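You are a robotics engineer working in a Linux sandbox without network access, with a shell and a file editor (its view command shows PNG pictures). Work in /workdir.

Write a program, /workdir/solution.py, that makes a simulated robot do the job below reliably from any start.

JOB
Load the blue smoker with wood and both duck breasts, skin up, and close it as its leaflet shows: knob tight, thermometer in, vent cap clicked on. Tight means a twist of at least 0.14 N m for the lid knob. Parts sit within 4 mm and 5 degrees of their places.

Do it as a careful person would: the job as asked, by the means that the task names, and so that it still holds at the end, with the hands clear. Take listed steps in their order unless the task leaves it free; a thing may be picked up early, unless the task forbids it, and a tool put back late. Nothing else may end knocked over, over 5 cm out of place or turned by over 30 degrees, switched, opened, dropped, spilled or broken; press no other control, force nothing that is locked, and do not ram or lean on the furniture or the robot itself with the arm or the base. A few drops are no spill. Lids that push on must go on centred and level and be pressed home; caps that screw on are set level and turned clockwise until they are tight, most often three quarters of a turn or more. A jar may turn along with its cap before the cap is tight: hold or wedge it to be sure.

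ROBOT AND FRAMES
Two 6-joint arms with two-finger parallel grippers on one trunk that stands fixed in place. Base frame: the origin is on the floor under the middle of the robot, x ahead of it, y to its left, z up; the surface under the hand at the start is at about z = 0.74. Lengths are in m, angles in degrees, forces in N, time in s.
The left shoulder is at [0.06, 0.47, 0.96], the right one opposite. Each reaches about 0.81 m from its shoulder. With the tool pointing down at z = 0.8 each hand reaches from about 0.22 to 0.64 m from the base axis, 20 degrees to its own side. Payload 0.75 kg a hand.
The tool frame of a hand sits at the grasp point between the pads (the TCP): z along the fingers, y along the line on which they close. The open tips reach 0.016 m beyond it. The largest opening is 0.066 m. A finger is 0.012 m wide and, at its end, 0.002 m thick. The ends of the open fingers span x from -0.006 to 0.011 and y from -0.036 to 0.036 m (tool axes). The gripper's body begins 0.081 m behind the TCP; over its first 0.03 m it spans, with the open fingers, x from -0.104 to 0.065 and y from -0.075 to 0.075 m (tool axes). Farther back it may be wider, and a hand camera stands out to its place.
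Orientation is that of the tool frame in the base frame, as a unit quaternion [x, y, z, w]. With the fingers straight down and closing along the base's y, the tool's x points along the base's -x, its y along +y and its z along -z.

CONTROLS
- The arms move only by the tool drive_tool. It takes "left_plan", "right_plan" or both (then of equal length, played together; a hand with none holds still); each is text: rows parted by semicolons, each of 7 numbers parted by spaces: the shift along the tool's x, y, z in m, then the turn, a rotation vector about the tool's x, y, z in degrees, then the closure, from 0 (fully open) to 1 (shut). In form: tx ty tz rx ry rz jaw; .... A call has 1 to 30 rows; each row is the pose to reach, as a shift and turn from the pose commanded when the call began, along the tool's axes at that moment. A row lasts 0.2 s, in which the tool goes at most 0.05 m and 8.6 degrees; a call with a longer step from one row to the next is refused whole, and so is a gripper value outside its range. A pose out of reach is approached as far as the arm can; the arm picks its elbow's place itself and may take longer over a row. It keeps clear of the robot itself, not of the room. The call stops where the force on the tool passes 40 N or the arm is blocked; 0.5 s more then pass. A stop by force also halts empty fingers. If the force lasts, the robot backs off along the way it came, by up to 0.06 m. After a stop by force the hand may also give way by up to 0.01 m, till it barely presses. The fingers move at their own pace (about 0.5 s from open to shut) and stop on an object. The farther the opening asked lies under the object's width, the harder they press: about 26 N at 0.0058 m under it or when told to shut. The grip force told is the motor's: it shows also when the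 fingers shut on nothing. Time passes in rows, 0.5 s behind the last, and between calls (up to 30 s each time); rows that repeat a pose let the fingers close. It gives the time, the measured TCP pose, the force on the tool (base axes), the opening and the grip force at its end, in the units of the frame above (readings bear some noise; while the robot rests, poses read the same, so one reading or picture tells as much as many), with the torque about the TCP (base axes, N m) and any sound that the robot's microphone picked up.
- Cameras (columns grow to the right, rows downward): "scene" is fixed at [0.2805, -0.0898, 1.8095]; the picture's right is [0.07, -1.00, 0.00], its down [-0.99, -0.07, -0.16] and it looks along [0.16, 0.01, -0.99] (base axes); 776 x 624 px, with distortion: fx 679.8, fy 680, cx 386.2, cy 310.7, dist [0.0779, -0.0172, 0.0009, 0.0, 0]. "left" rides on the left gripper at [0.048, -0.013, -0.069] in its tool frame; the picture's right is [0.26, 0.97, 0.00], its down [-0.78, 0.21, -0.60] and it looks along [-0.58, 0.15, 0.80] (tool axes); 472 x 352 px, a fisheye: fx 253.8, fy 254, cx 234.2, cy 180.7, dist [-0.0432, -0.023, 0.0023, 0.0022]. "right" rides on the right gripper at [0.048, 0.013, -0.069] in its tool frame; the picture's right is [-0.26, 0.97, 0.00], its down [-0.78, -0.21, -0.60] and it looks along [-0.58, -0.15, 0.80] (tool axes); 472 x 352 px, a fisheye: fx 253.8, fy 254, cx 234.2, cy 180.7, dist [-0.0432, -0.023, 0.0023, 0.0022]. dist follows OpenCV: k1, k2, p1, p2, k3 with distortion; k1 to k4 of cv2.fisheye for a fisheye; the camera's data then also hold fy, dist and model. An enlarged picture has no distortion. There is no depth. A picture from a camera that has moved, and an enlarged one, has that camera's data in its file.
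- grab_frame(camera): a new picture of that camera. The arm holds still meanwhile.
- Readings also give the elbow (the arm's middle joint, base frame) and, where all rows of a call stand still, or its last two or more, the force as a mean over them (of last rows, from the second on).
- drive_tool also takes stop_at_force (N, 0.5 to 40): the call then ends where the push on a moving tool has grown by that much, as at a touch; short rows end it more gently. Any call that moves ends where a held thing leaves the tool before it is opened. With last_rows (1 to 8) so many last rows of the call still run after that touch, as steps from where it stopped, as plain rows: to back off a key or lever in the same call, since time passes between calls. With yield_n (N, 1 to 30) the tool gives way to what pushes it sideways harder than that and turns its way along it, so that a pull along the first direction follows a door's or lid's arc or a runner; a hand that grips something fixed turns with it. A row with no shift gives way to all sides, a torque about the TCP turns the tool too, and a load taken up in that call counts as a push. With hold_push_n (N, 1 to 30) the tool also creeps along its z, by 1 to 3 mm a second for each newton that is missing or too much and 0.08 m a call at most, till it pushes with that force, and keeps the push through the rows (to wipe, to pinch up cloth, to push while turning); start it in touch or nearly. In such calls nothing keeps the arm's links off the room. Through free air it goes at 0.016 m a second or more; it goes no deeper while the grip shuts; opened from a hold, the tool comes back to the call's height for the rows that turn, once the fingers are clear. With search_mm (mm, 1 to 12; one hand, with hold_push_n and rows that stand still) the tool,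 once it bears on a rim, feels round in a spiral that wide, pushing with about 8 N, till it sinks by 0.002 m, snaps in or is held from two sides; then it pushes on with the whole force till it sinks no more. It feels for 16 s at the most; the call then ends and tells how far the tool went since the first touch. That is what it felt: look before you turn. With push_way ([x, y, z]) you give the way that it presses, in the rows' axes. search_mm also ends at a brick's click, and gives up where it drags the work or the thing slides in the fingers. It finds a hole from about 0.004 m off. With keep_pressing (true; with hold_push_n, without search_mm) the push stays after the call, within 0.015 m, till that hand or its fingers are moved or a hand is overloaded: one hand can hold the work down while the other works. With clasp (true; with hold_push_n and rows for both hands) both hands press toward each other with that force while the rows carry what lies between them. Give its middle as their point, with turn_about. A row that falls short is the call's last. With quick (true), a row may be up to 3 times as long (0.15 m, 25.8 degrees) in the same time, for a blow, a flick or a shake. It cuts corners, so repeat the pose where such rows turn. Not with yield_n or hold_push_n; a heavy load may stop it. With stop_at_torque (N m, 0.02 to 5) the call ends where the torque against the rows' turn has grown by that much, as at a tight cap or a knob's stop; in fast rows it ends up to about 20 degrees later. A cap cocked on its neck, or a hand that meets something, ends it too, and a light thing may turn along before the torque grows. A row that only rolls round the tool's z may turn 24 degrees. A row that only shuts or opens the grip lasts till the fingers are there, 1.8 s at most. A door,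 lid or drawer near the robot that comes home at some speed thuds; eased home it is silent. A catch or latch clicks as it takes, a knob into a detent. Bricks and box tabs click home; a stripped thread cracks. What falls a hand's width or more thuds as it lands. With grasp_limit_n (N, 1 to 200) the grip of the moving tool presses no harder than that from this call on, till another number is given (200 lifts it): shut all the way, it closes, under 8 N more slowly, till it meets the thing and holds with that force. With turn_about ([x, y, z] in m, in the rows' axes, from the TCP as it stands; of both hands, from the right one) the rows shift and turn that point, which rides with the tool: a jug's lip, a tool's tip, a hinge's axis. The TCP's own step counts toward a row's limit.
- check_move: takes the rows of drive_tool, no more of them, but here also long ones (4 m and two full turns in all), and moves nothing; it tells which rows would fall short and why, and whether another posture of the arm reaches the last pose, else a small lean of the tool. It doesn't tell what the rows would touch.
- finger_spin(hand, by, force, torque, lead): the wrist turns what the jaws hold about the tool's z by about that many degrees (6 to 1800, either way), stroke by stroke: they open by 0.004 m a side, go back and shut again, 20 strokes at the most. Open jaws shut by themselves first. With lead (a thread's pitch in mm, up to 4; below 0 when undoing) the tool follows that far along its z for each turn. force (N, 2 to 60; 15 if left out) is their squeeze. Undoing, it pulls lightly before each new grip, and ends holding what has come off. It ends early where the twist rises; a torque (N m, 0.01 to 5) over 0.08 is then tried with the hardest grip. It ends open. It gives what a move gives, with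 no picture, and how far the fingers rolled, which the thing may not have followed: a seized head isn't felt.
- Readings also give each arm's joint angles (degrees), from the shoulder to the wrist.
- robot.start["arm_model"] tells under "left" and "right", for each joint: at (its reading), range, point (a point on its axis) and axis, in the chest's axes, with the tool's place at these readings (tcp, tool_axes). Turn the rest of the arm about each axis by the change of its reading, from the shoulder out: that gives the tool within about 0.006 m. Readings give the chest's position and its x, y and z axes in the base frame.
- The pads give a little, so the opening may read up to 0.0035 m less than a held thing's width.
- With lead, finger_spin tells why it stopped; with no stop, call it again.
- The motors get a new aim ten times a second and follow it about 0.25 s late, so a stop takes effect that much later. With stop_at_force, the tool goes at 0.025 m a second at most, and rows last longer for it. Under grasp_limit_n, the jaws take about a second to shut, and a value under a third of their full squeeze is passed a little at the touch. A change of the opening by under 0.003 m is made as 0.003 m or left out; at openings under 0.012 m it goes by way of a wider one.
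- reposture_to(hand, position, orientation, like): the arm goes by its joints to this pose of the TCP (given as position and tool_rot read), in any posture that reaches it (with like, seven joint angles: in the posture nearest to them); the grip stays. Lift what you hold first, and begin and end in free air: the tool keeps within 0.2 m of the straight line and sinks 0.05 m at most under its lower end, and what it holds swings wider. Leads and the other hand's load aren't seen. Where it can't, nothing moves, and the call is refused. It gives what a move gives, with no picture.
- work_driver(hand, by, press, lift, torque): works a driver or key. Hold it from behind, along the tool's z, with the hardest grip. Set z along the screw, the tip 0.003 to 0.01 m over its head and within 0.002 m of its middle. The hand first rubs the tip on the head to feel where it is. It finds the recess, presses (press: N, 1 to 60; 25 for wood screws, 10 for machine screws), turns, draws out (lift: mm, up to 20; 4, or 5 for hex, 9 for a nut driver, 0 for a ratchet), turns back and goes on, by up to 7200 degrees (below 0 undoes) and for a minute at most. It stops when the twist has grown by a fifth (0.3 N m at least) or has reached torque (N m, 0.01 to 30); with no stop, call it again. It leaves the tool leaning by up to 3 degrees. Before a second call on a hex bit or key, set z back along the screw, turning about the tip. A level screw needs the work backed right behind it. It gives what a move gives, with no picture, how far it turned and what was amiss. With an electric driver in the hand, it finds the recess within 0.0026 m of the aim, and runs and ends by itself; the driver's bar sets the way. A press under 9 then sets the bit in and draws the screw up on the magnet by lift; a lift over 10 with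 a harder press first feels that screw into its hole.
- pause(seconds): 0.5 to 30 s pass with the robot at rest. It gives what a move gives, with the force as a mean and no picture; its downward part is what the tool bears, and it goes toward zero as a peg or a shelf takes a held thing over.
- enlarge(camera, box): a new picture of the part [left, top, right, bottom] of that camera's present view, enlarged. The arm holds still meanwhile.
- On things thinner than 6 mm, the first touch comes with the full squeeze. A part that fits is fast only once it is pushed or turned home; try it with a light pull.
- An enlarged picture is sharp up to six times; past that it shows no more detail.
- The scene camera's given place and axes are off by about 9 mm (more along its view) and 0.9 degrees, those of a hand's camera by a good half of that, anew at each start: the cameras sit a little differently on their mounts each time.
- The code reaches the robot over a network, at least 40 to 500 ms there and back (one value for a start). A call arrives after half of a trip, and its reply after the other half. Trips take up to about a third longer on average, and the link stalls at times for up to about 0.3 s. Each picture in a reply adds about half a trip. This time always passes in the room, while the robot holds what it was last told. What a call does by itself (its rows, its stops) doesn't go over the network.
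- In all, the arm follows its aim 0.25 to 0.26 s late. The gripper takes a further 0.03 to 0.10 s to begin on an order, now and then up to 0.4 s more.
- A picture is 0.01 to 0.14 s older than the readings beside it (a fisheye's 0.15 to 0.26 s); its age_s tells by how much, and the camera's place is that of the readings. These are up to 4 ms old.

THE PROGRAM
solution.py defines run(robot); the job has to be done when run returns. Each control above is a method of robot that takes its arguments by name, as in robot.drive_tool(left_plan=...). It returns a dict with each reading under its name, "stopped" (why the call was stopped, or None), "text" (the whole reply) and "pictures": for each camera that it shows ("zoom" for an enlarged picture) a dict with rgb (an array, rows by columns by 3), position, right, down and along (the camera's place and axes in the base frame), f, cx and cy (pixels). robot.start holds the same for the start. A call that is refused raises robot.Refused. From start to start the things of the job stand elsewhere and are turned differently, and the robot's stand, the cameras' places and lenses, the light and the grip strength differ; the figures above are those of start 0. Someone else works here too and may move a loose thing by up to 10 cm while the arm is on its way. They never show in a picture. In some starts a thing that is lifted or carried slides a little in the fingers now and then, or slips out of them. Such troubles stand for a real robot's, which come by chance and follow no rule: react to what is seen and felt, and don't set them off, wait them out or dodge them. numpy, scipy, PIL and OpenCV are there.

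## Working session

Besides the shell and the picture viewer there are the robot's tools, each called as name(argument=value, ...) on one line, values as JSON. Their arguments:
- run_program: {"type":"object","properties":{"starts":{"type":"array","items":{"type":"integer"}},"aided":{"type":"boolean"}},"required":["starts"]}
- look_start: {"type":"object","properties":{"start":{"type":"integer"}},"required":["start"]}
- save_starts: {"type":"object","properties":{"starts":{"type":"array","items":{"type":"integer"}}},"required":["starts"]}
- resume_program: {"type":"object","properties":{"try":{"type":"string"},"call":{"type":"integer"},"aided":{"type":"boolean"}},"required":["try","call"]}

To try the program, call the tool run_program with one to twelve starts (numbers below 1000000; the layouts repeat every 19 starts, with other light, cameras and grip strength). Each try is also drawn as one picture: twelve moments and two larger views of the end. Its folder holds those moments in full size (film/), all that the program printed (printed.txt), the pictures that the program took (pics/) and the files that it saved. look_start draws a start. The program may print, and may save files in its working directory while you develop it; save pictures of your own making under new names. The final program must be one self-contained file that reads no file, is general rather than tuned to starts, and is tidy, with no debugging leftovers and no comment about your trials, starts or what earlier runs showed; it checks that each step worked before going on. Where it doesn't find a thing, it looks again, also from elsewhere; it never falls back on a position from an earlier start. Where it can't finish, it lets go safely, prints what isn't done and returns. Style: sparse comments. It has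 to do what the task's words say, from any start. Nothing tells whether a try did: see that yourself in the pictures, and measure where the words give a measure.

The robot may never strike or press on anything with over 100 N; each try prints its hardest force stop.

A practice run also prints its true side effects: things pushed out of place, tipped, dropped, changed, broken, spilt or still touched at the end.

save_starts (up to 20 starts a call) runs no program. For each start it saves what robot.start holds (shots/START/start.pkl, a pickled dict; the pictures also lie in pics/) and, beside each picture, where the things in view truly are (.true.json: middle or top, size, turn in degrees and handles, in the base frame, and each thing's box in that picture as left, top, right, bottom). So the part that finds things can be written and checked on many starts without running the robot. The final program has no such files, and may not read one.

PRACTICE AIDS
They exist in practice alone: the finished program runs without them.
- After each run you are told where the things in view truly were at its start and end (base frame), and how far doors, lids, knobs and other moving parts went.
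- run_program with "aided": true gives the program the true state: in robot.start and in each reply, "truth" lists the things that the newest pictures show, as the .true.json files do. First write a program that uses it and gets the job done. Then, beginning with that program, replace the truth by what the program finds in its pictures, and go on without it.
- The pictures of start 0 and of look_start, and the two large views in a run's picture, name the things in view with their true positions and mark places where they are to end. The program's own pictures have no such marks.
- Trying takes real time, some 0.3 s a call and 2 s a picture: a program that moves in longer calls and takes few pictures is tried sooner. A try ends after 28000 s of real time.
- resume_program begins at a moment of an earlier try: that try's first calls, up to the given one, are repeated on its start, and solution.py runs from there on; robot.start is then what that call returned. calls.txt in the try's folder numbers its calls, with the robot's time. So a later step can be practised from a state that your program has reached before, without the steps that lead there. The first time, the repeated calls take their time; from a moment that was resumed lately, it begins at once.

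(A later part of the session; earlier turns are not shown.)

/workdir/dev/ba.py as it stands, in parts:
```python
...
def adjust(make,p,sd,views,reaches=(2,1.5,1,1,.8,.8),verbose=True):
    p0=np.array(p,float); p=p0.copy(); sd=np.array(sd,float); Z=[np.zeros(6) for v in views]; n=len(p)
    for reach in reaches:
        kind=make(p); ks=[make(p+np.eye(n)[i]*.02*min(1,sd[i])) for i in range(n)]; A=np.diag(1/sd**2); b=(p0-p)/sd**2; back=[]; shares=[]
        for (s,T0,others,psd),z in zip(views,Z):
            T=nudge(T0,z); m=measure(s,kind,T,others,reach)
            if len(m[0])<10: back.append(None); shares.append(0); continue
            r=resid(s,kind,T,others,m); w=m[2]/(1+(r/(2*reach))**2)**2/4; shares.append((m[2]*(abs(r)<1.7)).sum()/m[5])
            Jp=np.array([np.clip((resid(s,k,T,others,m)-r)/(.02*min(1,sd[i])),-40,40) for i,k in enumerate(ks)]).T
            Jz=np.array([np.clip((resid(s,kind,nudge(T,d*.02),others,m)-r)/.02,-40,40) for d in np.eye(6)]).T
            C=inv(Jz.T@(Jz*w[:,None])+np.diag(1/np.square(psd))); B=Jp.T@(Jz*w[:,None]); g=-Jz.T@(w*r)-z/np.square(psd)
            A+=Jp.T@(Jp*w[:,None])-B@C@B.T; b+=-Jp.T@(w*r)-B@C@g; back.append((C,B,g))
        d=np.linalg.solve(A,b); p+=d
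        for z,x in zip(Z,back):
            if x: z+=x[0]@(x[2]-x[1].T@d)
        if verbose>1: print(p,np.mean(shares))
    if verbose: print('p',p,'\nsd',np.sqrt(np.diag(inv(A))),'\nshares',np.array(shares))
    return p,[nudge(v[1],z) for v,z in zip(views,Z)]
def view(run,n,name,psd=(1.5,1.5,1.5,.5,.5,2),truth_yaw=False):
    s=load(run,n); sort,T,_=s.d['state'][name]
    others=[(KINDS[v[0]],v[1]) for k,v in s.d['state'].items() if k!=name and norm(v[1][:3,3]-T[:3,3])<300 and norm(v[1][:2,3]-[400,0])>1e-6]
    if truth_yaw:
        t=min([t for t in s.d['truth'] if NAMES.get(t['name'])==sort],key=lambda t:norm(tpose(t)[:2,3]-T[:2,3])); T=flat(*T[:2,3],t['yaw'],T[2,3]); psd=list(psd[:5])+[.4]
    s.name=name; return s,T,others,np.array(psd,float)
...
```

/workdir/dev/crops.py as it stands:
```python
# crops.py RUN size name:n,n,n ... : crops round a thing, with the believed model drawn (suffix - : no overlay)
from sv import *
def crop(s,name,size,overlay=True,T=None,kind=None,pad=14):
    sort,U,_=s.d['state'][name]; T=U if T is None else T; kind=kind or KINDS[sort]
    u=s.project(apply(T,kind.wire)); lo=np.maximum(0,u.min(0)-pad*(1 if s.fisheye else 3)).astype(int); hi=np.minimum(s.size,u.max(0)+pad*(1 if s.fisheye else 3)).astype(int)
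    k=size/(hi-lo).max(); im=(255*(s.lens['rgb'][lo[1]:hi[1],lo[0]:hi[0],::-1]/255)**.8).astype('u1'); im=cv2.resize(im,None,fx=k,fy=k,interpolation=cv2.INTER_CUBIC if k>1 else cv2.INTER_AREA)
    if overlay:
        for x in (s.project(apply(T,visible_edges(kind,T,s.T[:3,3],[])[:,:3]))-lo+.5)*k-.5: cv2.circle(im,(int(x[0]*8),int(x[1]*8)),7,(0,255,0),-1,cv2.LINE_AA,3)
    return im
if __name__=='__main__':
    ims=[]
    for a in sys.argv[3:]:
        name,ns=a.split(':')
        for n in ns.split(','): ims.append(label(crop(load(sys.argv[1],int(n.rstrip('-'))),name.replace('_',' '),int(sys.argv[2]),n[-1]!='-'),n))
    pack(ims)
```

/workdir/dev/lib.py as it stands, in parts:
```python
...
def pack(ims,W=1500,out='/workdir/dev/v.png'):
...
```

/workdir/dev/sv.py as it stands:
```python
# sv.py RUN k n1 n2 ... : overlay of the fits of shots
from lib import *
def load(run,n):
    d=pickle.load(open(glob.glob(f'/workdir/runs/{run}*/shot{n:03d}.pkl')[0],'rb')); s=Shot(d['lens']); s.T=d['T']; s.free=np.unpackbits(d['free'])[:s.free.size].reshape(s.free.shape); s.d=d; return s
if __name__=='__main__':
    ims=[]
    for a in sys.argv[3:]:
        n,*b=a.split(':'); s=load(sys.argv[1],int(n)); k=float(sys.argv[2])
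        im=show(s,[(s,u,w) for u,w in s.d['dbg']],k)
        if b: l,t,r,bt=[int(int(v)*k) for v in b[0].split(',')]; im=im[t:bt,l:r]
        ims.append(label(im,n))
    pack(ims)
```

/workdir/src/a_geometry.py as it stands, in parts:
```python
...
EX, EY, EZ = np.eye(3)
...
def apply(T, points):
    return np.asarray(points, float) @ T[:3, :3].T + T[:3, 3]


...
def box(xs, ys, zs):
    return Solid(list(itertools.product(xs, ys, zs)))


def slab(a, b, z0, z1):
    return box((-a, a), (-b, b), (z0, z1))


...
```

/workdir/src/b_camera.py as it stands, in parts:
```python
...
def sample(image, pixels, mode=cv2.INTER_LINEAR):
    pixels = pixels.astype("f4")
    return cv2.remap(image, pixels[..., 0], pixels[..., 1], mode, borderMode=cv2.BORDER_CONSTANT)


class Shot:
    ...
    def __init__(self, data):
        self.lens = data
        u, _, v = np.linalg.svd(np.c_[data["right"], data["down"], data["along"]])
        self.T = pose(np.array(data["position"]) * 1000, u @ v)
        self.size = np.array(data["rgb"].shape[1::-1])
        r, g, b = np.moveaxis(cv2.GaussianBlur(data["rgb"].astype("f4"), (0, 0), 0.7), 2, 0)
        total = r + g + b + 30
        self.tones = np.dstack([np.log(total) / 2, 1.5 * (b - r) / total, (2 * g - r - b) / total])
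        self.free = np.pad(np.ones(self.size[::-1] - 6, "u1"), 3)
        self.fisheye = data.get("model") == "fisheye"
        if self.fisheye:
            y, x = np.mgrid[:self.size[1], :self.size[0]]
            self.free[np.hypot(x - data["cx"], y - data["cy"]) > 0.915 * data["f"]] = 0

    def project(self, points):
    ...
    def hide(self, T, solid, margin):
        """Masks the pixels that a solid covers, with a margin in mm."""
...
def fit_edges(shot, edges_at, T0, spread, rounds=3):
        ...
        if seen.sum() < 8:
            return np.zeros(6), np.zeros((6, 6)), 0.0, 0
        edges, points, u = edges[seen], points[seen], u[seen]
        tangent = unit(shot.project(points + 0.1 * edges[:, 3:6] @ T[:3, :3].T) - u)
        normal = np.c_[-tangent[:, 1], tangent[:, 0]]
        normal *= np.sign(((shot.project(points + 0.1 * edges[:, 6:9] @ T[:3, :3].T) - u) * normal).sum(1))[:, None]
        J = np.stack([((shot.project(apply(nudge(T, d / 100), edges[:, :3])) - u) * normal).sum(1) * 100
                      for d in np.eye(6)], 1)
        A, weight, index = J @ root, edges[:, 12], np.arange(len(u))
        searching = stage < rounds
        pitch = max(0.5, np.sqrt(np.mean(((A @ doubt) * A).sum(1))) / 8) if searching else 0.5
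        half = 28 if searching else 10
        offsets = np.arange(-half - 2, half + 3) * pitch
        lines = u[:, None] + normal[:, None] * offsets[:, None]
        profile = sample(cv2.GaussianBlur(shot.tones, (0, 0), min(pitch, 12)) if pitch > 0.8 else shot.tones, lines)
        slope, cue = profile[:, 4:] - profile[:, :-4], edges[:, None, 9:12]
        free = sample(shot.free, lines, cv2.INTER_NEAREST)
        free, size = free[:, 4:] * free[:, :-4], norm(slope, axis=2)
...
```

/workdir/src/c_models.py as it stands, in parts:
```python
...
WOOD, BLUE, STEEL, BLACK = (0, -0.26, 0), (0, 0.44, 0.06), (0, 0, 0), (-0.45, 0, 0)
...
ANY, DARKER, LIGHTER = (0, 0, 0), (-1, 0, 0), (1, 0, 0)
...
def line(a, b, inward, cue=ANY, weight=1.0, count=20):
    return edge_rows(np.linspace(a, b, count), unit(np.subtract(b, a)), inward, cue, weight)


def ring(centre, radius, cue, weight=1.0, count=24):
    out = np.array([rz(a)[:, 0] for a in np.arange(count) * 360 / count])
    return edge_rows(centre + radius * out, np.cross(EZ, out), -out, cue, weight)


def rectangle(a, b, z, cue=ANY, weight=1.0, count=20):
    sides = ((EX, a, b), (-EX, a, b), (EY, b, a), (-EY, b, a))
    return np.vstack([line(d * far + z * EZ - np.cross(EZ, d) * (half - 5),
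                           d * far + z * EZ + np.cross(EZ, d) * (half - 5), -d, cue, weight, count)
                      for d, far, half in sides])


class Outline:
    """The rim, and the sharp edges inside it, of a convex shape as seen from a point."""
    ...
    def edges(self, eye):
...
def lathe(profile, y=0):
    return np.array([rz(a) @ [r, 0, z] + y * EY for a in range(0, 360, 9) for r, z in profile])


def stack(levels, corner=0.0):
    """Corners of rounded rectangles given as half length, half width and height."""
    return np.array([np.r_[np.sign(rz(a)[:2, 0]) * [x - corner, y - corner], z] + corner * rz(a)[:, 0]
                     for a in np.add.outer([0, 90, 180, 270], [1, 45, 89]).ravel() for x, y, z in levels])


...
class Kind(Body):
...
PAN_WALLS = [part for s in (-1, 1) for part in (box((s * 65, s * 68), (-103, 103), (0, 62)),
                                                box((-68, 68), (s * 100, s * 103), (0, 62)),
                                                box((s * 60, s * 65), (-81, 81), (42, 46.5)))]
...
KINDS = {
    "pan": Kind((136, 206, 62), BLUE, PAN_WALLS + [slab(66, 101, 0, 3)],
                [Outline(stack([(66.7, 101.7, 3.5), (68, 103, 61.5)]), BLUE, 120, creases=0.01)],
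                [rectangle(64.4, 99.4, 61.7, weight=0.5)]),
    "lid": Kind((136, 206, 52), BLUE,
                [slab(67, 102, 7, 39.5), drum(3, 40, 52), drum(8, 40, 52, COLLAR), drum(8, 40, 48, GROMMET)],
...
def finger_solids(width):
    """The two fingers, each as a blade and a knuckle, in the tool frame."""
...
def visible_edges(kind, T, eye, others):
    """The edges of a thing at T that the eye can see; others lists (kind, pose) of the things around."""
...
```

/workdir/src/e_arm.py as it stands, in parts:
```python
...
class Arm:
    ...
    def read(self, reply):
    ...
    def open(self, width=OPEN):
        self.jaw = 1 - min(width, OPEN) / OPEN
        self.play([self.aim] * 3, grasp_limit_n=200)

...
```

run_program(starts=[3], aided=true)

```text
start 3: the program ran to its end; ended at 604 s after 410 calls; force stops 0; side effects: none; picture: runs/020_start3/film.png
truly, at the start (base frame, m): smoker pan middle [0.587, 0.066, 0.771], turned -88.0 degrees; cherry wood block middle [0.383, -0.21, 0.748], turned -95.0 degrees; cherry wood block middle [0.33, -0.076, 0.748], turned -69.0 degrees; cherry wood block middle [0.439, -0.209, 0.748], turned 155.0 degrees; drip guard middle [0.583, -0.099, 0.758], turned -91.0 degrees; wire smoker grid middle [0.599, -0.25, 0.755], turned -88.0 degrees; cured duck breast middle [0.394, 0.267, 0.761], turned -85.0 degrees; cured duck breast middle [0.412, 0.125, 0.761], turned -81.0 degrees; smoker lid middle [0.591, 0.262, 0.766], turned -96.0 degrees; lid thermometer middle [0.441, -0.072, 0.772], turned -107.0 degrees; lid knob middle [0.294, -0.327, 0.754], turned 175.0 degrees; vent cap middle [0.429, -0.11, 0.788], turned 73.0 degrees; thermometer stand middle [0.436, -0.089, 0.76],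 turned -107.0 degrees; smoked duck chunk middle [0.449, -0.374, 0.762], turned 99.0 degrees; smoked duck chunk middle [0.523, -0.374, 0.762], turned 90.0 degrees; narrow meat board middle [0.403, 0.196, 0.744], turned -83.0 degrees
truly, at the end (base frame, m): smoker pan middle [0.324, -0.033, 0.771], turned -91.0 degrees; cherry wood block middle [0.267, -0.033, 0.752], turned -92.0 degrees; cherry wood block middle [0.322, -0.032, 0.752], turned -91.0 degrees; cherry wood block middle [0.378, -0.034, 0.752], turned -90.0 degrees; drip guard middle [0.323, -0.031, 0.762], turned -91.0 degrees; wire smoker grid middle [0.32, -0.031, 0.817], turned -91.0 degrees; cured duck breast middle [0.394, 0.267, 0.761], turned -85.0 degrees; cured duck breast middle [0.412, 0.125, 0.761], turned -81.0 degrees; smoker lid middle [0.591, 0.262, 0.766], turned -96.0 degrees; lid thermometer middle [0.303, -0.167, 0.772], turned -91.0 degrees; lid knob middle [0.294, -0.327, 0.754], turned 175.0 degrees; vent cap middle [0.303, -0.207, 0.788], turned 89.0 degrees; thermometer stand middle [0.303, -0.185, 0.76], turned -91.0 degrees
!!! the fingers closed to 9 mm on the pan
!!! no hand can bring the duck
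!!! no hand can bring the duck
!!! no hand can bring the duck
```

```bash
cd /workdir/runs/020_start3 && grep -E "GRASP|AUDIT|REST|!!!|grasp miss|STATE" trace.txt | cut -c1-170 | awk '$1>95' | head -90; ls state*
```

```text
100   AUDIT guard vs world err [2.4 6.  0.4] yaw 0.8 tilt est 0.1 true 0 
100   grasp miss [ 0.4 -0.5 -0.5 -0.1  0.4 -0. ]
108   AUDIT guard vs world err [ 4.9  0.1 -2.4] yaw 1.3 tilt est 1.0 true 1 
110   AUDIT guard vs world err [ 4.7 -0.5 -3.1] yaw 0.9 tilt est 0.5 true 1 
121   AUDIT guard vs world err [5.  0.7 0.4] yaw 0.5 tilt est 0.0 true 0 
125 GRASP pan left (90, 40, -6, 8) [585.6  71.1 739.9]
138   AUDIT pan vs world err [-0.9  4.7 -0. ] yaw 0.9 tilt est 0.0 true 0 
138   grasp miss [ 0.5  1.2 -0.9  0.1 -0.   0.5]
139 !!! the fingers closed to 9 mm on the pan
144 GRASP pan left (90, 40, -6, 8) [586.   71.3 740. ]
158   AUDIT pan vs world err [-0.6  5.  -0.1] yaw 0.8 tilt est 0.0 true 0 
158   grasp miss [ 0.7 -0.8 -0.1 -0.4 -0.5  0.3]
165   AUDIT pan vs world err [-2.6  4.5  0. ] yaw 0.6 tilt est 0.0 true 0 
169 GRASP pan right (180, 25, 3, 7) [574.6 -31.6 740.1]
182   AUDIT pan vs world err [-0.3  4.4  0. ] yaw 0.7 tilt est 0.0 true 0 
182   grasp miss [ 0.2  0.4  2.4  0.2 -0.2 -0.2]
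190   AUDIT pan vs world err [0.7 2.5 0. ] yaw 0.8 tilt est 0.0 true 0 
193 STATE before block 1
193 GRASP block 1 right (87, 0, 0, 8) [ 442.2 -207.1  740. ]
206   AUDIT block 1 vs world err [3.1 1.9 0.4] yaw 0.1 tilt est 0.0 true 0 
206   grasp miss [ 1.6  1.5  1.4  0.8 -0.7  0.3]
213   AUDIT block 1 vs pan err [ 2.7  0.3 -0.1] yaw -0.6 tilt est 0.5 true 1 true rel [-2.  57.  74.5] yaw 0.0
215   AUDIT block 1 vs pan err [2.7 0.3 0.1] yaw -0.9 tilt est 0.5 true 1 true rel [-0.9 53.  79.5] yaw 1.0
223   AUDIT block 1 vs pan err [ 3.   2.3 -1.2] yaw -1.2 tilt est 0.6 true 0 true rel [ 0.1 53.   4.5] yaw 1.0
223 REST 0.5784908757613039
227   AUDIT block 1 vs pan err [ 2.9  1.8 -0.2] yaw -0.4 tilt est 0.0 true 0 true rel [ 0.1 54.   3.5] yaw 1.0
231 STATE before block 2
231 GRASP block 2 right (267, 5, 0, 8) [ 230.8 -170.3  740. ]
244   AUDIT block 2 vs world err [ 1.6 -0.4  0.5] yaw 0.7 tilt est 0.1 true 0 
244   grasp miss [ 0.7 -0.4  0.2 -0.2  0.1 -0.2]
250   AUDIT block 2 vs pan err [ 1.  -0.2  0.7] yaw 0.1 tilt est 0.6 true 1 true rel [ 0.  -2.  77.5] yaw 0.0
258   AUDIT block 2 vs pan err [0.1 1.8 0.5] yaw 0.2 tilt est 0.8 true 1 true rel [ 0.  -2.   4.5] yaw 0.0
258 REST 1.0945186645463991
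262   AUDIT block 2 vs pan err [ 2.4  1.1 -0.2] yaw 0.2 tilt est 0.1 true 0 true rel [-1.  -2.   3.5] yaw 0.0
266 STATE before block 3
266 GRASP block 3 right (87, 0, 0, 8) [ 385.2 -209.1  739.9]
276   AUDIT block 3 vs world err [2.2 0.6 0.3] yaw 1.9 tilt est 0.0 true 0 
276   grasp miss [ 0.2 -0.3  0.7  0.1 -0.1  0.1]
282   AUDIT block 3 vs pan err [ 0.6 -0.6 -1.5] yaw 0.6 tilt est 0.3 true 1 true rel [  0.  -58.   74.5] yaw -1.0
288   AUDIT block 3 vs pan err [ 0.6 -0.2 -1.3] yaw 0.6 tilt est 0.3 true 1 true rel [  1.  -57.    4.5] yaw -1.0
288 REST -0.2870392744068795
292   AUDIT block 3 vs pan err [ 0.2 -0.2 -0.1] yaw 0.4 tilt est 0.1 true 0 true rel [  1.  -57.    3.5] yaw -1.0
295 STATE before guard
295 GRASP guard right (90, 0, 0, 10) [ 336.1 -483.3  739.9]
309   AUDIT guard vs world err [5.  1.5 0.2] yaw 0.5 tilt est 0.0 true 0 
309   grasp miss [ 0.4  0.3  2.   0.  -0.1 -0.1]
316   AUDIT guard vs pan err [ 0.4 -1.  -1. ] yaw -0.4 tilt est 0.6 true 1 true rel [ 1.   0.  75.5] yaw 0.0
324   AUDIT guard vs pan err [ 3.  -0.1 -0.4] yaw 0.1 tilt est 0.2 true 0 true rel [-2.  -1.   3.5] yaw 0.0
324 REST -0.48550643975988805
328   AUDIT guard vs pan err [ 3.4 -0.3 -0. ] yaw 0.2 tilt est 0.1 true 0 true rel [-2.  -1.   3.5] yaw 0.0
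331 STATE before grid
331 GRASP grid right (0, -15, 3, 10) [ 603.4 -247.1  740.1]
347   AUDIT grid vs world err [4.3 3.6 0.3] yaw 0.8 tilt est 0.1 true 0 
347   grasp miss [ 0.1  0.2  0.6  0.1  0.2 -0. ]
354   AUDIT grid vs pan err [ 4.1 -2.4  2. ] yaw 0.1 tilt est 0.7 true 1 true rel [ 0.1 -4.  75. ] yaw 0.0
361   AUDIT grid vs pan err [ 2.5 -1.1 -0.8] yaw -0.2 tilt est 0.4 true 0 true rel [-2.9 -3.1 62. ] yaw 0.0
361 REST 17.06931542177597
371   AUDIT grid vs pan err [ 0.5 -1.6  0.2] yaw -0.8 tilt est 3.1 true 4 true rel [-4.   0.9 57. ] yaw 1.0
371 REST 10.147462345237841
379   AUDIT grid vs pan err [ 0.7 -2.2  0.1] yaw -0.3 tilt est 0.4 true 0 true rel [-4.  -2.1 62. ] yaw 1.0
379 REST 15.603727268199691
390   AUDIT grid vs pan err [ 1.8  1.5 -8.5] yaw 0.1 tilt est 1.5 true 5 true rel [ 0.1 -4.  54. ] yaw 0.0
390 REST 6.06636972588467
399   AUDIT grid vs pan err [ 4.3 -0.2 -5. ] yaw -0.2 tilt est 0.4 true 0 true rel [-1.9 -4.  62. ] yaw 0.0
399 REST 9.860027373250091
405   AUDIT grid vs pan err [  7.6   0.5 -15.4] yaw 0.1 tilt est 0.1 true 0 true rel [-1.9 -4.  62. ] yaw 0.0
408 STATE before duck 1
408 !!! no hand can bring the duck
409 STATE before duck 1
409 !!! no hand can bring the duck
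410 STATE before duck 1
410 !!! no hand can bring the duck
state193.pkl
state231.pkl
state266.pkl
state295.pkl
state331.pkl
state408.pkl
state409.pkl
state410.pkl
```

```bash
cd /workdir/dev && awk '$1>=211 && $1<=372' ../runs/020_start3/trace.txt | grep -E "look|fit pan" | awk '/look/{printf "\n%s %s:", $1,$4} /fit/{printf " %s %s %s;", $4,$5,$6}' | grep ";" | tr '\n' ' '
```

```text
213 #67: ok 0.45 61; ok 0.68 82; 215 #68: ok 0.78 93; 223 #69: BAD 0.39 11; ok 0.76 30; 227 #70: ok 0.8 98; BAD 0.33 76; ok 0.7 135; 234 #73: ok 0.7 49; 250 #78: ok 0.75 48; 258 #79: BAD 0.29 8; ok 0.95 23; 262 #80: ok 0.86 60; BAD 0.54 95; ok 0.73 132; 269 #83: ok 0.71 42; 282 #88: ok 0.52 75; ok 0.61 84; 288 #89: ok 0.59 30; ok 0.59 30; 292 #90: ok 0.7 97; BAD 0.57 104; 316 #97: BAD 0.0 0; BAD 0.0 0; 324 #98: ok 0.72 26; ok 0.77 26; 328 #99: ok 0.75 50; BAD 0.61 113; 354 #106: ok 0.92 22; 361 #107: ok 0.89 58; 363 #108: BAD 0.0 0; BAD 0.0 0; 371 #109: ok 0.84 66; 
```

```bash
cd /workdir/dev && python3 sv.py 020 1.55 68 70 98 106 107 109 && echo ok
```

```text
ok
```

View /workdir/dev/v.png

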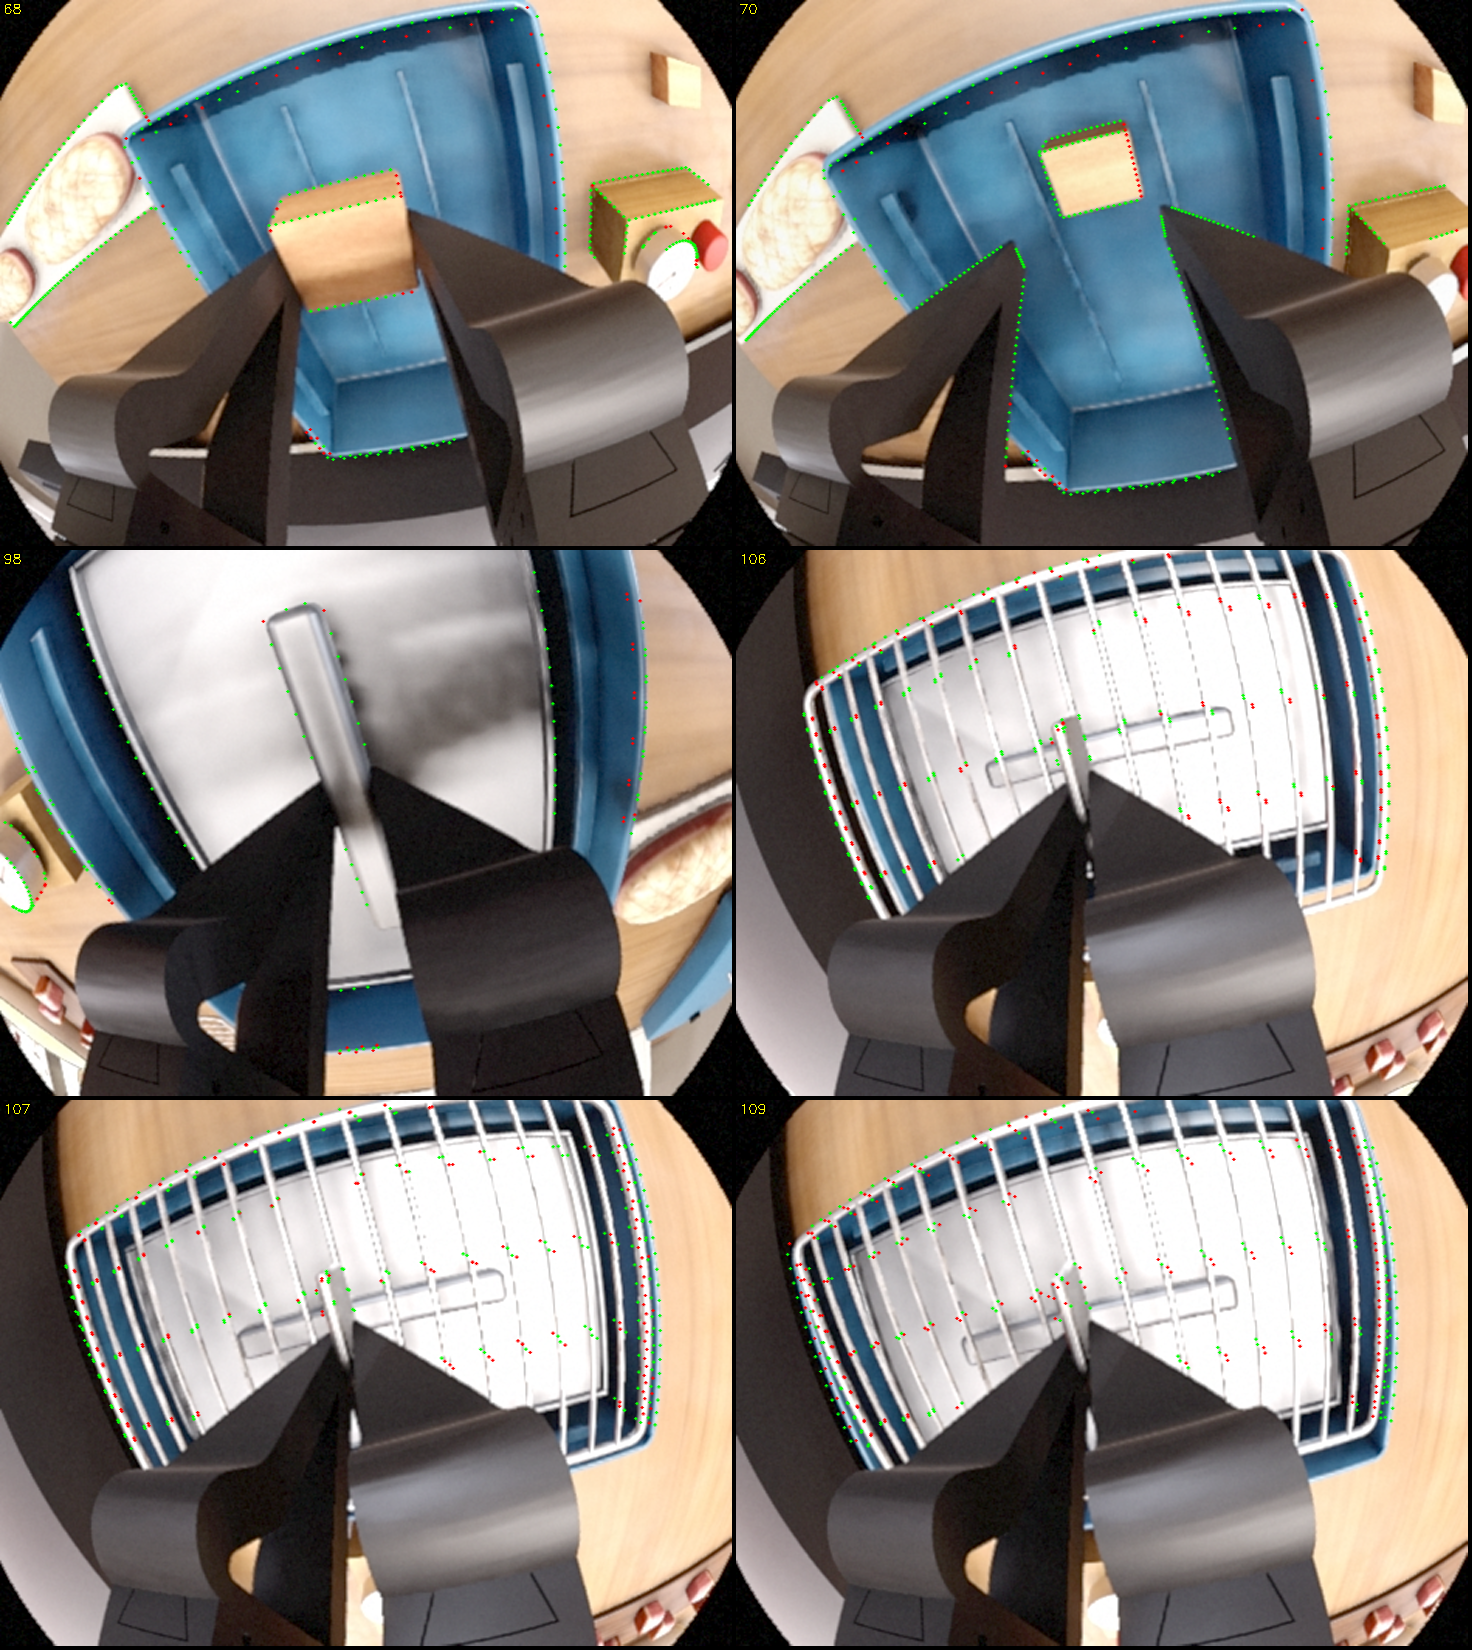

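```bash
cd /workdir/dev && python3 crops.py 018 740 pan:1 grid:4 lid:2 guard:3 && python3 -c "
from sv import *
for r,n in (('020',68),('018',16)):
    s=load(r,n); g=s.lens['rgb'].mean(2); y,x=np.indices(g.shape); R=np.hypot(x-s.lens['cx'],y-s.lens['cy'])/s.lens['f']
    print([(round(a,2),int(g[(R>a)&(R<a+.01)].mean())) for a in np.arange(.89,1.02,.01)])
"
```

```text
[(np.float64(0.89), 127), (np.float64(0.9), 125), (np.float64(0.91), 127), (np.float64(0.92), 126), (np.float64(0.93), 123), (np.float64(0.94), 123), (np.float64(0.95), 126), (np.float64(0.96), 130), (np.float64(0.97), 132), (np.float64(0.98), 136), (np.float64(0.99), 141), (np.float64(1.0), 143), (np.float64(1.01), 146)]
[(np.float64(0.89), 100), (np.float64(0.9), 101), (np.float64(0.91), 102), (np.float64(0.92), 100), (np.float64(0.93), 99), (np.float64(0.94), 96), (np.float64(0.95), 91), (np.float64(0.96), 87), (np.float64(0.97), 86), (np.float64(0.98), 86), (np.float64(0.99), 87), (np.float64(1.0), 86), (np.float64(1.01), 85)]
```

View /workdir/dev/v.png

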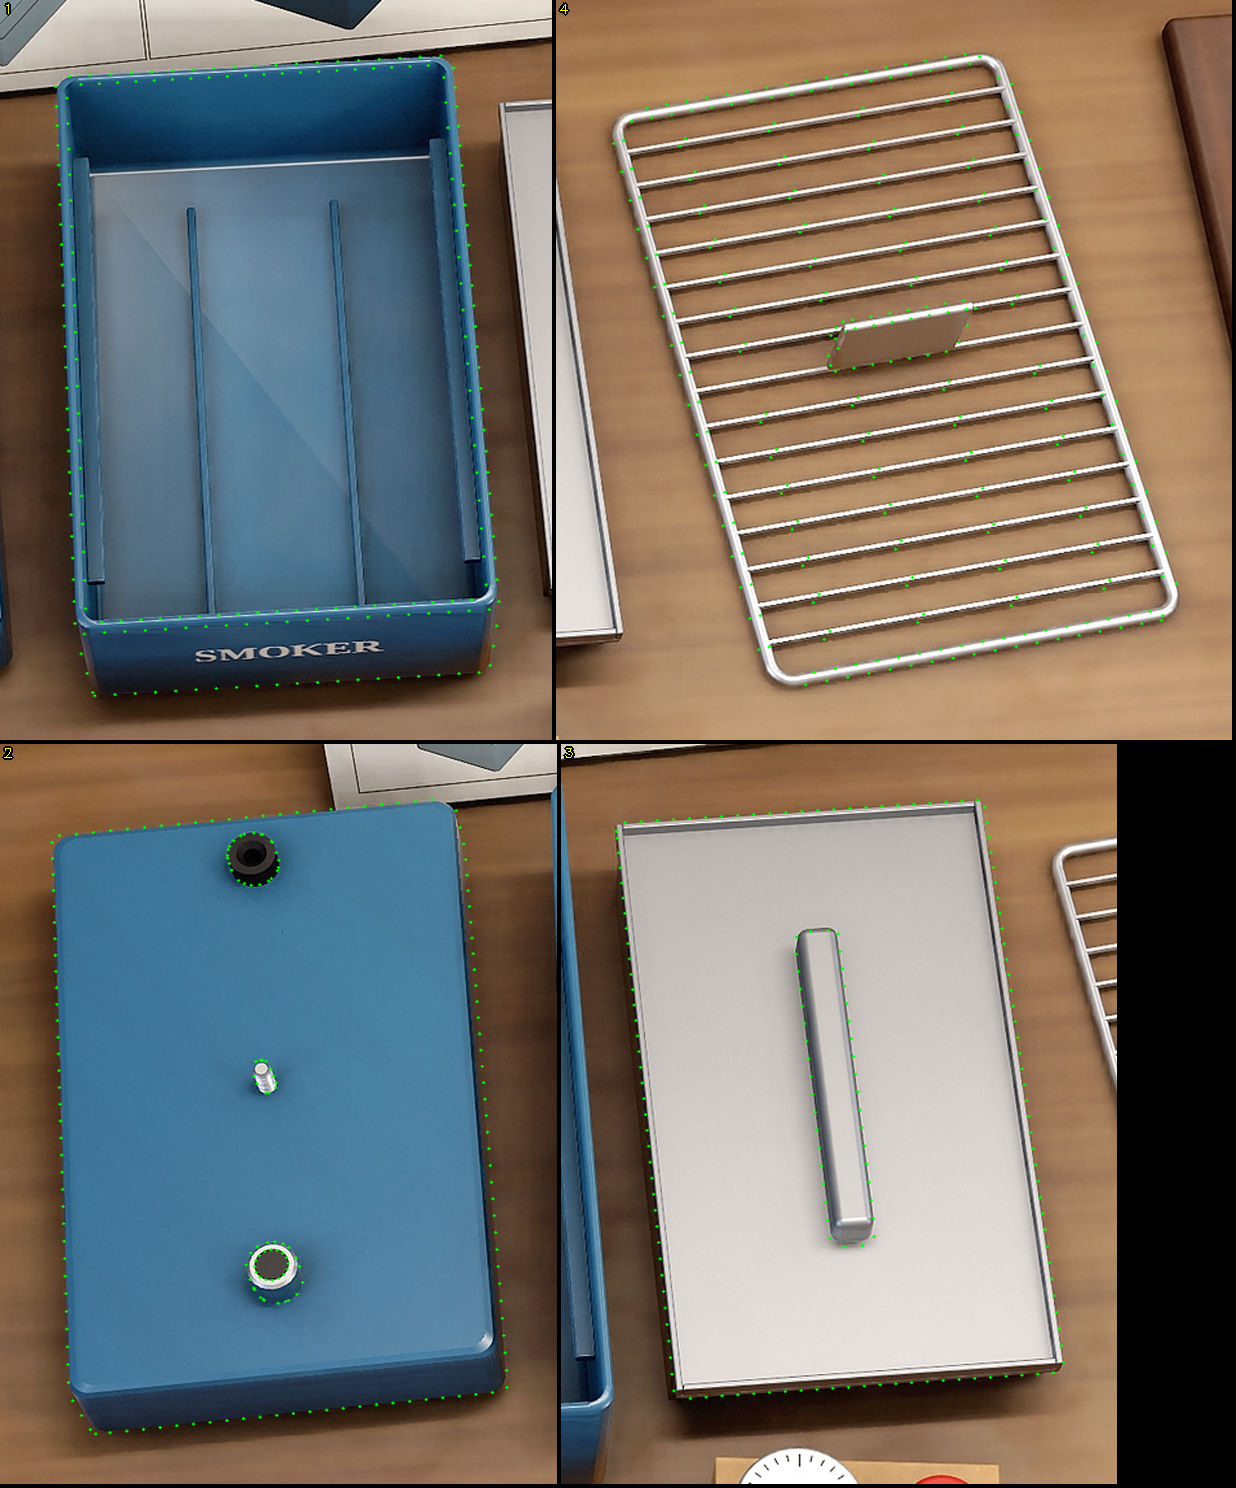

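```bash
cd /workdir && python3 - <<'E'
p='/workdir/src/b_camera.py'; s=open(p).read()
s=s.replace('''            self.free[np.hypot(x - data["cx"], y - data["cy"]) > 0.915 * data["f"]] = 0
''','''            radius = np.hypot(x - data["cx"], y - data["cy"]).astype(int)
            lit = np.bincount(radius.ravel(), total.ravel() > 100) / np.maximum(1, np.bincount(radius.ravel()))
            self.free[radius > np.nonzero(lit > 0.15)[0].max(initial=200) - 8] = 0
''')
s=s.replace('''        A, weight, index = J @ root, edges[:, 12], np.arange(len(u))
''','''        A, index = J @ root, np.arange(len(u))
        reach = np.clip(1.5 * np.sqrt(((A @ doubt) * A).sum(1)), 3, 10)[:, None, None] * np.linspace(-1, 1, 7)[:, None]
        weight = edges[:, 12] * sample(shot.free, u[:, None] + normal[:, None] * reach, cv2.INTER_NEAREST).all(1) + 1e-6
''')
open(p,'w').write(s)
E
cd dev && sed -i 's/np.clip((resid(s,k,T,others,m)-r)\/(.02\*min(1,sd\[i\])),-40,40)/tame((resid(s,k,T,others,m)-r)\/(.02*min(1,sd[i])),12\/min(1,sd[i]*2))/; s/np.clip((resid(s,kind,nudge(T,d\*.02),others,m)-r)\/.02,-40,40)/tame((resid(s,kind,nudge(T,d*.02),others,m)-r)\/.02,15)/' ba.py && cat >> ba.py <<'E'
def tame(v,m): return np.where(abs(v)>m,0,v)
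np.set_printoptions(precision=2,suppress=True,linewidth=200)
def shots_with(run,name,least=.35,far=330,test=None):
    out=[]
    for f in sorted(glob.glob(f'/workdir/runs/{run}*/shot*.pkl')):
        n=int(f[-7:-4]); v=view(run,n,name); s,T=v[0],v[1]
        if norm(T[:2,3]-[400,0])<1e-6 or (s.fisheye and norm(T[:3,3]-s.T[:3,3])>far) or (not s.fisheye and s.lens['f']<1200) or (test and not test(s,n)): continue
        k=KINDS[name.split()[0]]; e=visible_edges(k,T,s.T[:3,3],v[2])
        if len(e) and sample(s.free,np.r_[s.project(apply(T,e[:,:3])),[[0,0]]][None],cv2.INTER_NEAREST).sum()/len(visible_edges(k,T,s.T[:3,3],[]))>least: out.append(v)
    return out
E
cat > t8.py <<'E'
from ba import *
def pan(p):
    a,b,z,c,a0,b0,z0,ai,bi,lx,lz,rx_,rz_,fx,fy=p
    marks=[rectangle(ai,bi,z,weight=.3)]+[line([s*lx,-78,lz],[s*lx,78,lz],s*EX,ANY,.3,12) for s in(-1,1)]+[rectangle(fx,fy,3.3,weight=.3,count=12)]
    return Kind((136,206,62),BLUE,[box(*[(u.min(),u.max()) for u in (w.corners*[1,1,.97]).T]) for w in PAN_WALLS[:2]+PAN_WALLS[3:5]],[Outline(stack([(a0,b0,z0),(a,b,z0+4),(a,b,z)],c),BLUE,160)],marks)
V=[v for r in ('018','020') for v in shots_with(r,'pan',.45)]; print(len(V),[v[0].d['lens'].get('model') and 1 for v in V].count(1))
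p,T=adjust(pan,[68,103,61.5,5,66.7,101.7,2,65,100,60,46.5,25.5,4.5,65,100],[.5,.5,1,2,1,1,2,1,1,1,1,1,1,1,1],V[:36],(2.5,2,1.5,1.2,1,1))
E
time python3 t8.py
```

```text
37 26
p [ 67.98 102.69  61.01   4.94  66.88 102.02   2.65  65.65 100.48  59.38  44.23  25.5    4.5   64.98  99.69] 
sd [0.05 0.08 0.25 0.26 0.33 0.15 0.43 0.07 0.11 0.1  0.35 1.   1.   0.17 0.2 ] 
shares [0.87 0.86 0.84 0.93 0.84 0.82 0.77 0.82 0.68 0.7  0.81 0.82 0.78 0.81 0.71 0.92 0.76 0.73 0.83 0.71 0.72 0.7  0.7  0.87 0.73 0.86 0.74 0.71 0.83 0.82 0.86 0.72 0.8  0.85 0.89 0.94]
real	0m10.974s
user	0m10.752s
sys	0m0.307s
```

```bash
cd /workdir/dev && cat >> t8.py <<'E'
k=pan(p); hs=[(v,t) for v,t in zip(V,T) if v[0].fisheye]
pack([crop(v[0],'pan',490,True,t,k,5) for v,t in hs[::-1][0:18:3]])
E
python3 t8.py >/dev/null && echo ok
```

```text
ok
```

View /workdir/dev/v.png

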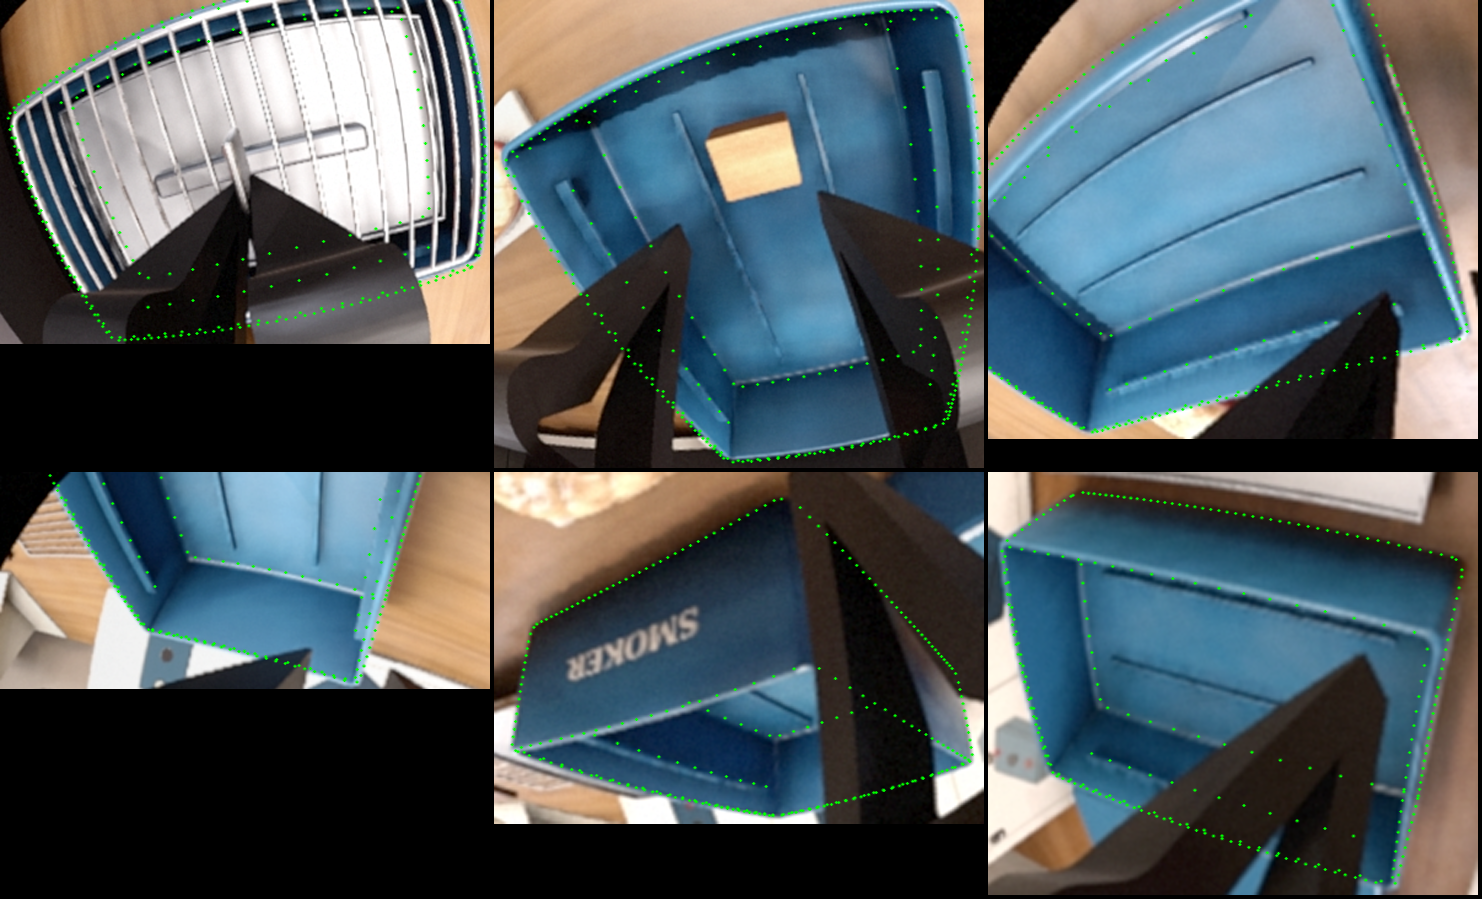

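```bash
cd /workdir/dev && sed -i 's/s.free=np.unpackbits(d\[.free.\])\[:s.free.size\].reshape(s.free.shape); s.d=d; return s/s.d=d; s.free0=s.free.copy(); s.free=np.unpackbits(d["free"])[:s.free.size].reshape(s.free.shape); return s/' sv.py && cat >> ba.py <<'E'
def unmask(v):
    s=v[0]
    if s.fisheye:
        s.free=s.free0.copy(); q,w,P=min(s.d['arms'],key=lambda a:norm(a[2][:3,3]-s.T[:3,3]))
        for f in finger_solids(w): s.hide(P,f,1.2)
    return v
E
cat > t9.py <<'E'
from ba import *
def grid(p):
    a,b,r,pitch,rc,zc,tw,th,tt=p
    rod=lathe([(r,-1),(r,1)])[::3]; thin=lathe([(rc,-1),(rc,1)])[::3]; W=[]
    for half,far,order in ((54,b,[2,0,1]),(88,a,[0,2,1])):
        W+=[Outline((rod*[1,1,half])[:,order]+np.array([s*far,1.6,0])[order],STEEL,36) for s in(-1,1)]
    W+=[Outline((thin*[1,1,56])[:,[2,0,1]]+[0,pitch*k,zc],STEEL,8,.3) for k in range(-7,8) if k]
    return Kind((127,197,30),STEEL,[slab(20,1.2,2,29)],W+[Outline(stack([(tw,tt,3),(tw,tt,th)]),STEEL,30,.7,1)])
V=[unmask(view('020',n,'grid',(2,2,2,2,2,1.5))) for n in range(101,107)]+[view('018',4,'grid'),view('020',6,'grid'),view('017',6,'grid')]
p,T=adjust(grid,[62,97,1.6,12.1,1,2,20,30,1.5],[.3,.3,.3,.1,.3,1,1,1,.3],V,(1.5,1.2,1,1,.8,.8))
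pack([crop(v[0],'grid',740,True,t,grid(p),5) for v,t in list(zip(V,T))[2:6]])
def guard(p):
    a,b,z0,z,bw,bl,bz=p
    return Kind((112,188,37),STEEL,[slab(54,92,0,25),slab(5,49,26,36)],[Outline(stack([(a,b,z0),(a,b,z)]),STEEL,120),Outline(stack([(bw,bl,26.5),(bw,bl,bz-2),(bw-2,bl-2,bz)]),STEEL,40,.7)])
V=[unmask(v) for r in('018','020') for v in shots_with(r,'guard',.5,260)]
p,T=adjust(guard,[56,94,26,30.5,6,50,37],[.3,.3,1,1,.5,.5,.5],V[:30],(1.5,1.2,1,1,.8))
def lid(p):
    a,b,z0,z1,c,cz,gy,gr,gz,cy,cr,ci=p
    return Kind((136,206,52),BLUE,[slab(66,101,8,39)],[Outline(stack([(a,b,z0),(a,b,z1),(a-2,b-2,40)],c),BLUE,160),Outline(lathe([(gr,40),(gr,gz-1),(gr-1,gz)],gy),BLACK,24),Outline(lathe([(cr,40),(cr,cz)],cy),STEEL,20,.6),Outline(lathe([(3,40),(3,52)]),STEEL,12,.6)],[ring([0,cy,cz],ci,DARKER,.6,16)])
V=[unmask(v) for r in('018','020','017','019') for v in shots_with(r,'lid',.6,280)]
p,T=adjust(lid,[68,103,7,38,4,52,83.2,8,48,-70.1,8,5.3],[.3,.3,1,1,2,.5,.5,.5,1,.5,.5,.5],V[:30],(1.5,1.2,1,1,.8))
E
time python3 t9.py
```

```text
p [61.86 97.03  1.5  12.07  0.94  2.76 19.71 28.83  1.18] 
sd [0.07 0.12 0.03 0.02 0.04 0.17 0.21 0.36 0.07] 
shares [0.89 0.89 0.89 0.87 0.92 0.55 0.82 0.85 0.85]
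p [55.95 93.93 26.99 29.92  5.81 49.88 37.09] 
sd [0.08 0.16 0.42 0.3  0.06 0.19 0.36] 
shares [0.97 0.97 0.75 0.83 0.88 0.84 0.97 0.96 0.93 0.97 0.97 0.94 0.94 0.79 0.86 0.9  0.89 0.88 0.9  0.92]
p [ 67.98 103.16   7.26  37.29   5.57  51.97  83.35   7.97  47.92 -70.15   7.6    5.36] 
sd [0.07 0.16 0.53 0.39 0.34 0.3  0.12 0.06 0.1  0.24 0.18 0.1 ] 
shares [0.76 0.79 0.95 0.95 0.95]
real	0m9.252s
user	0m8.816s
sys	0m0.408s
```

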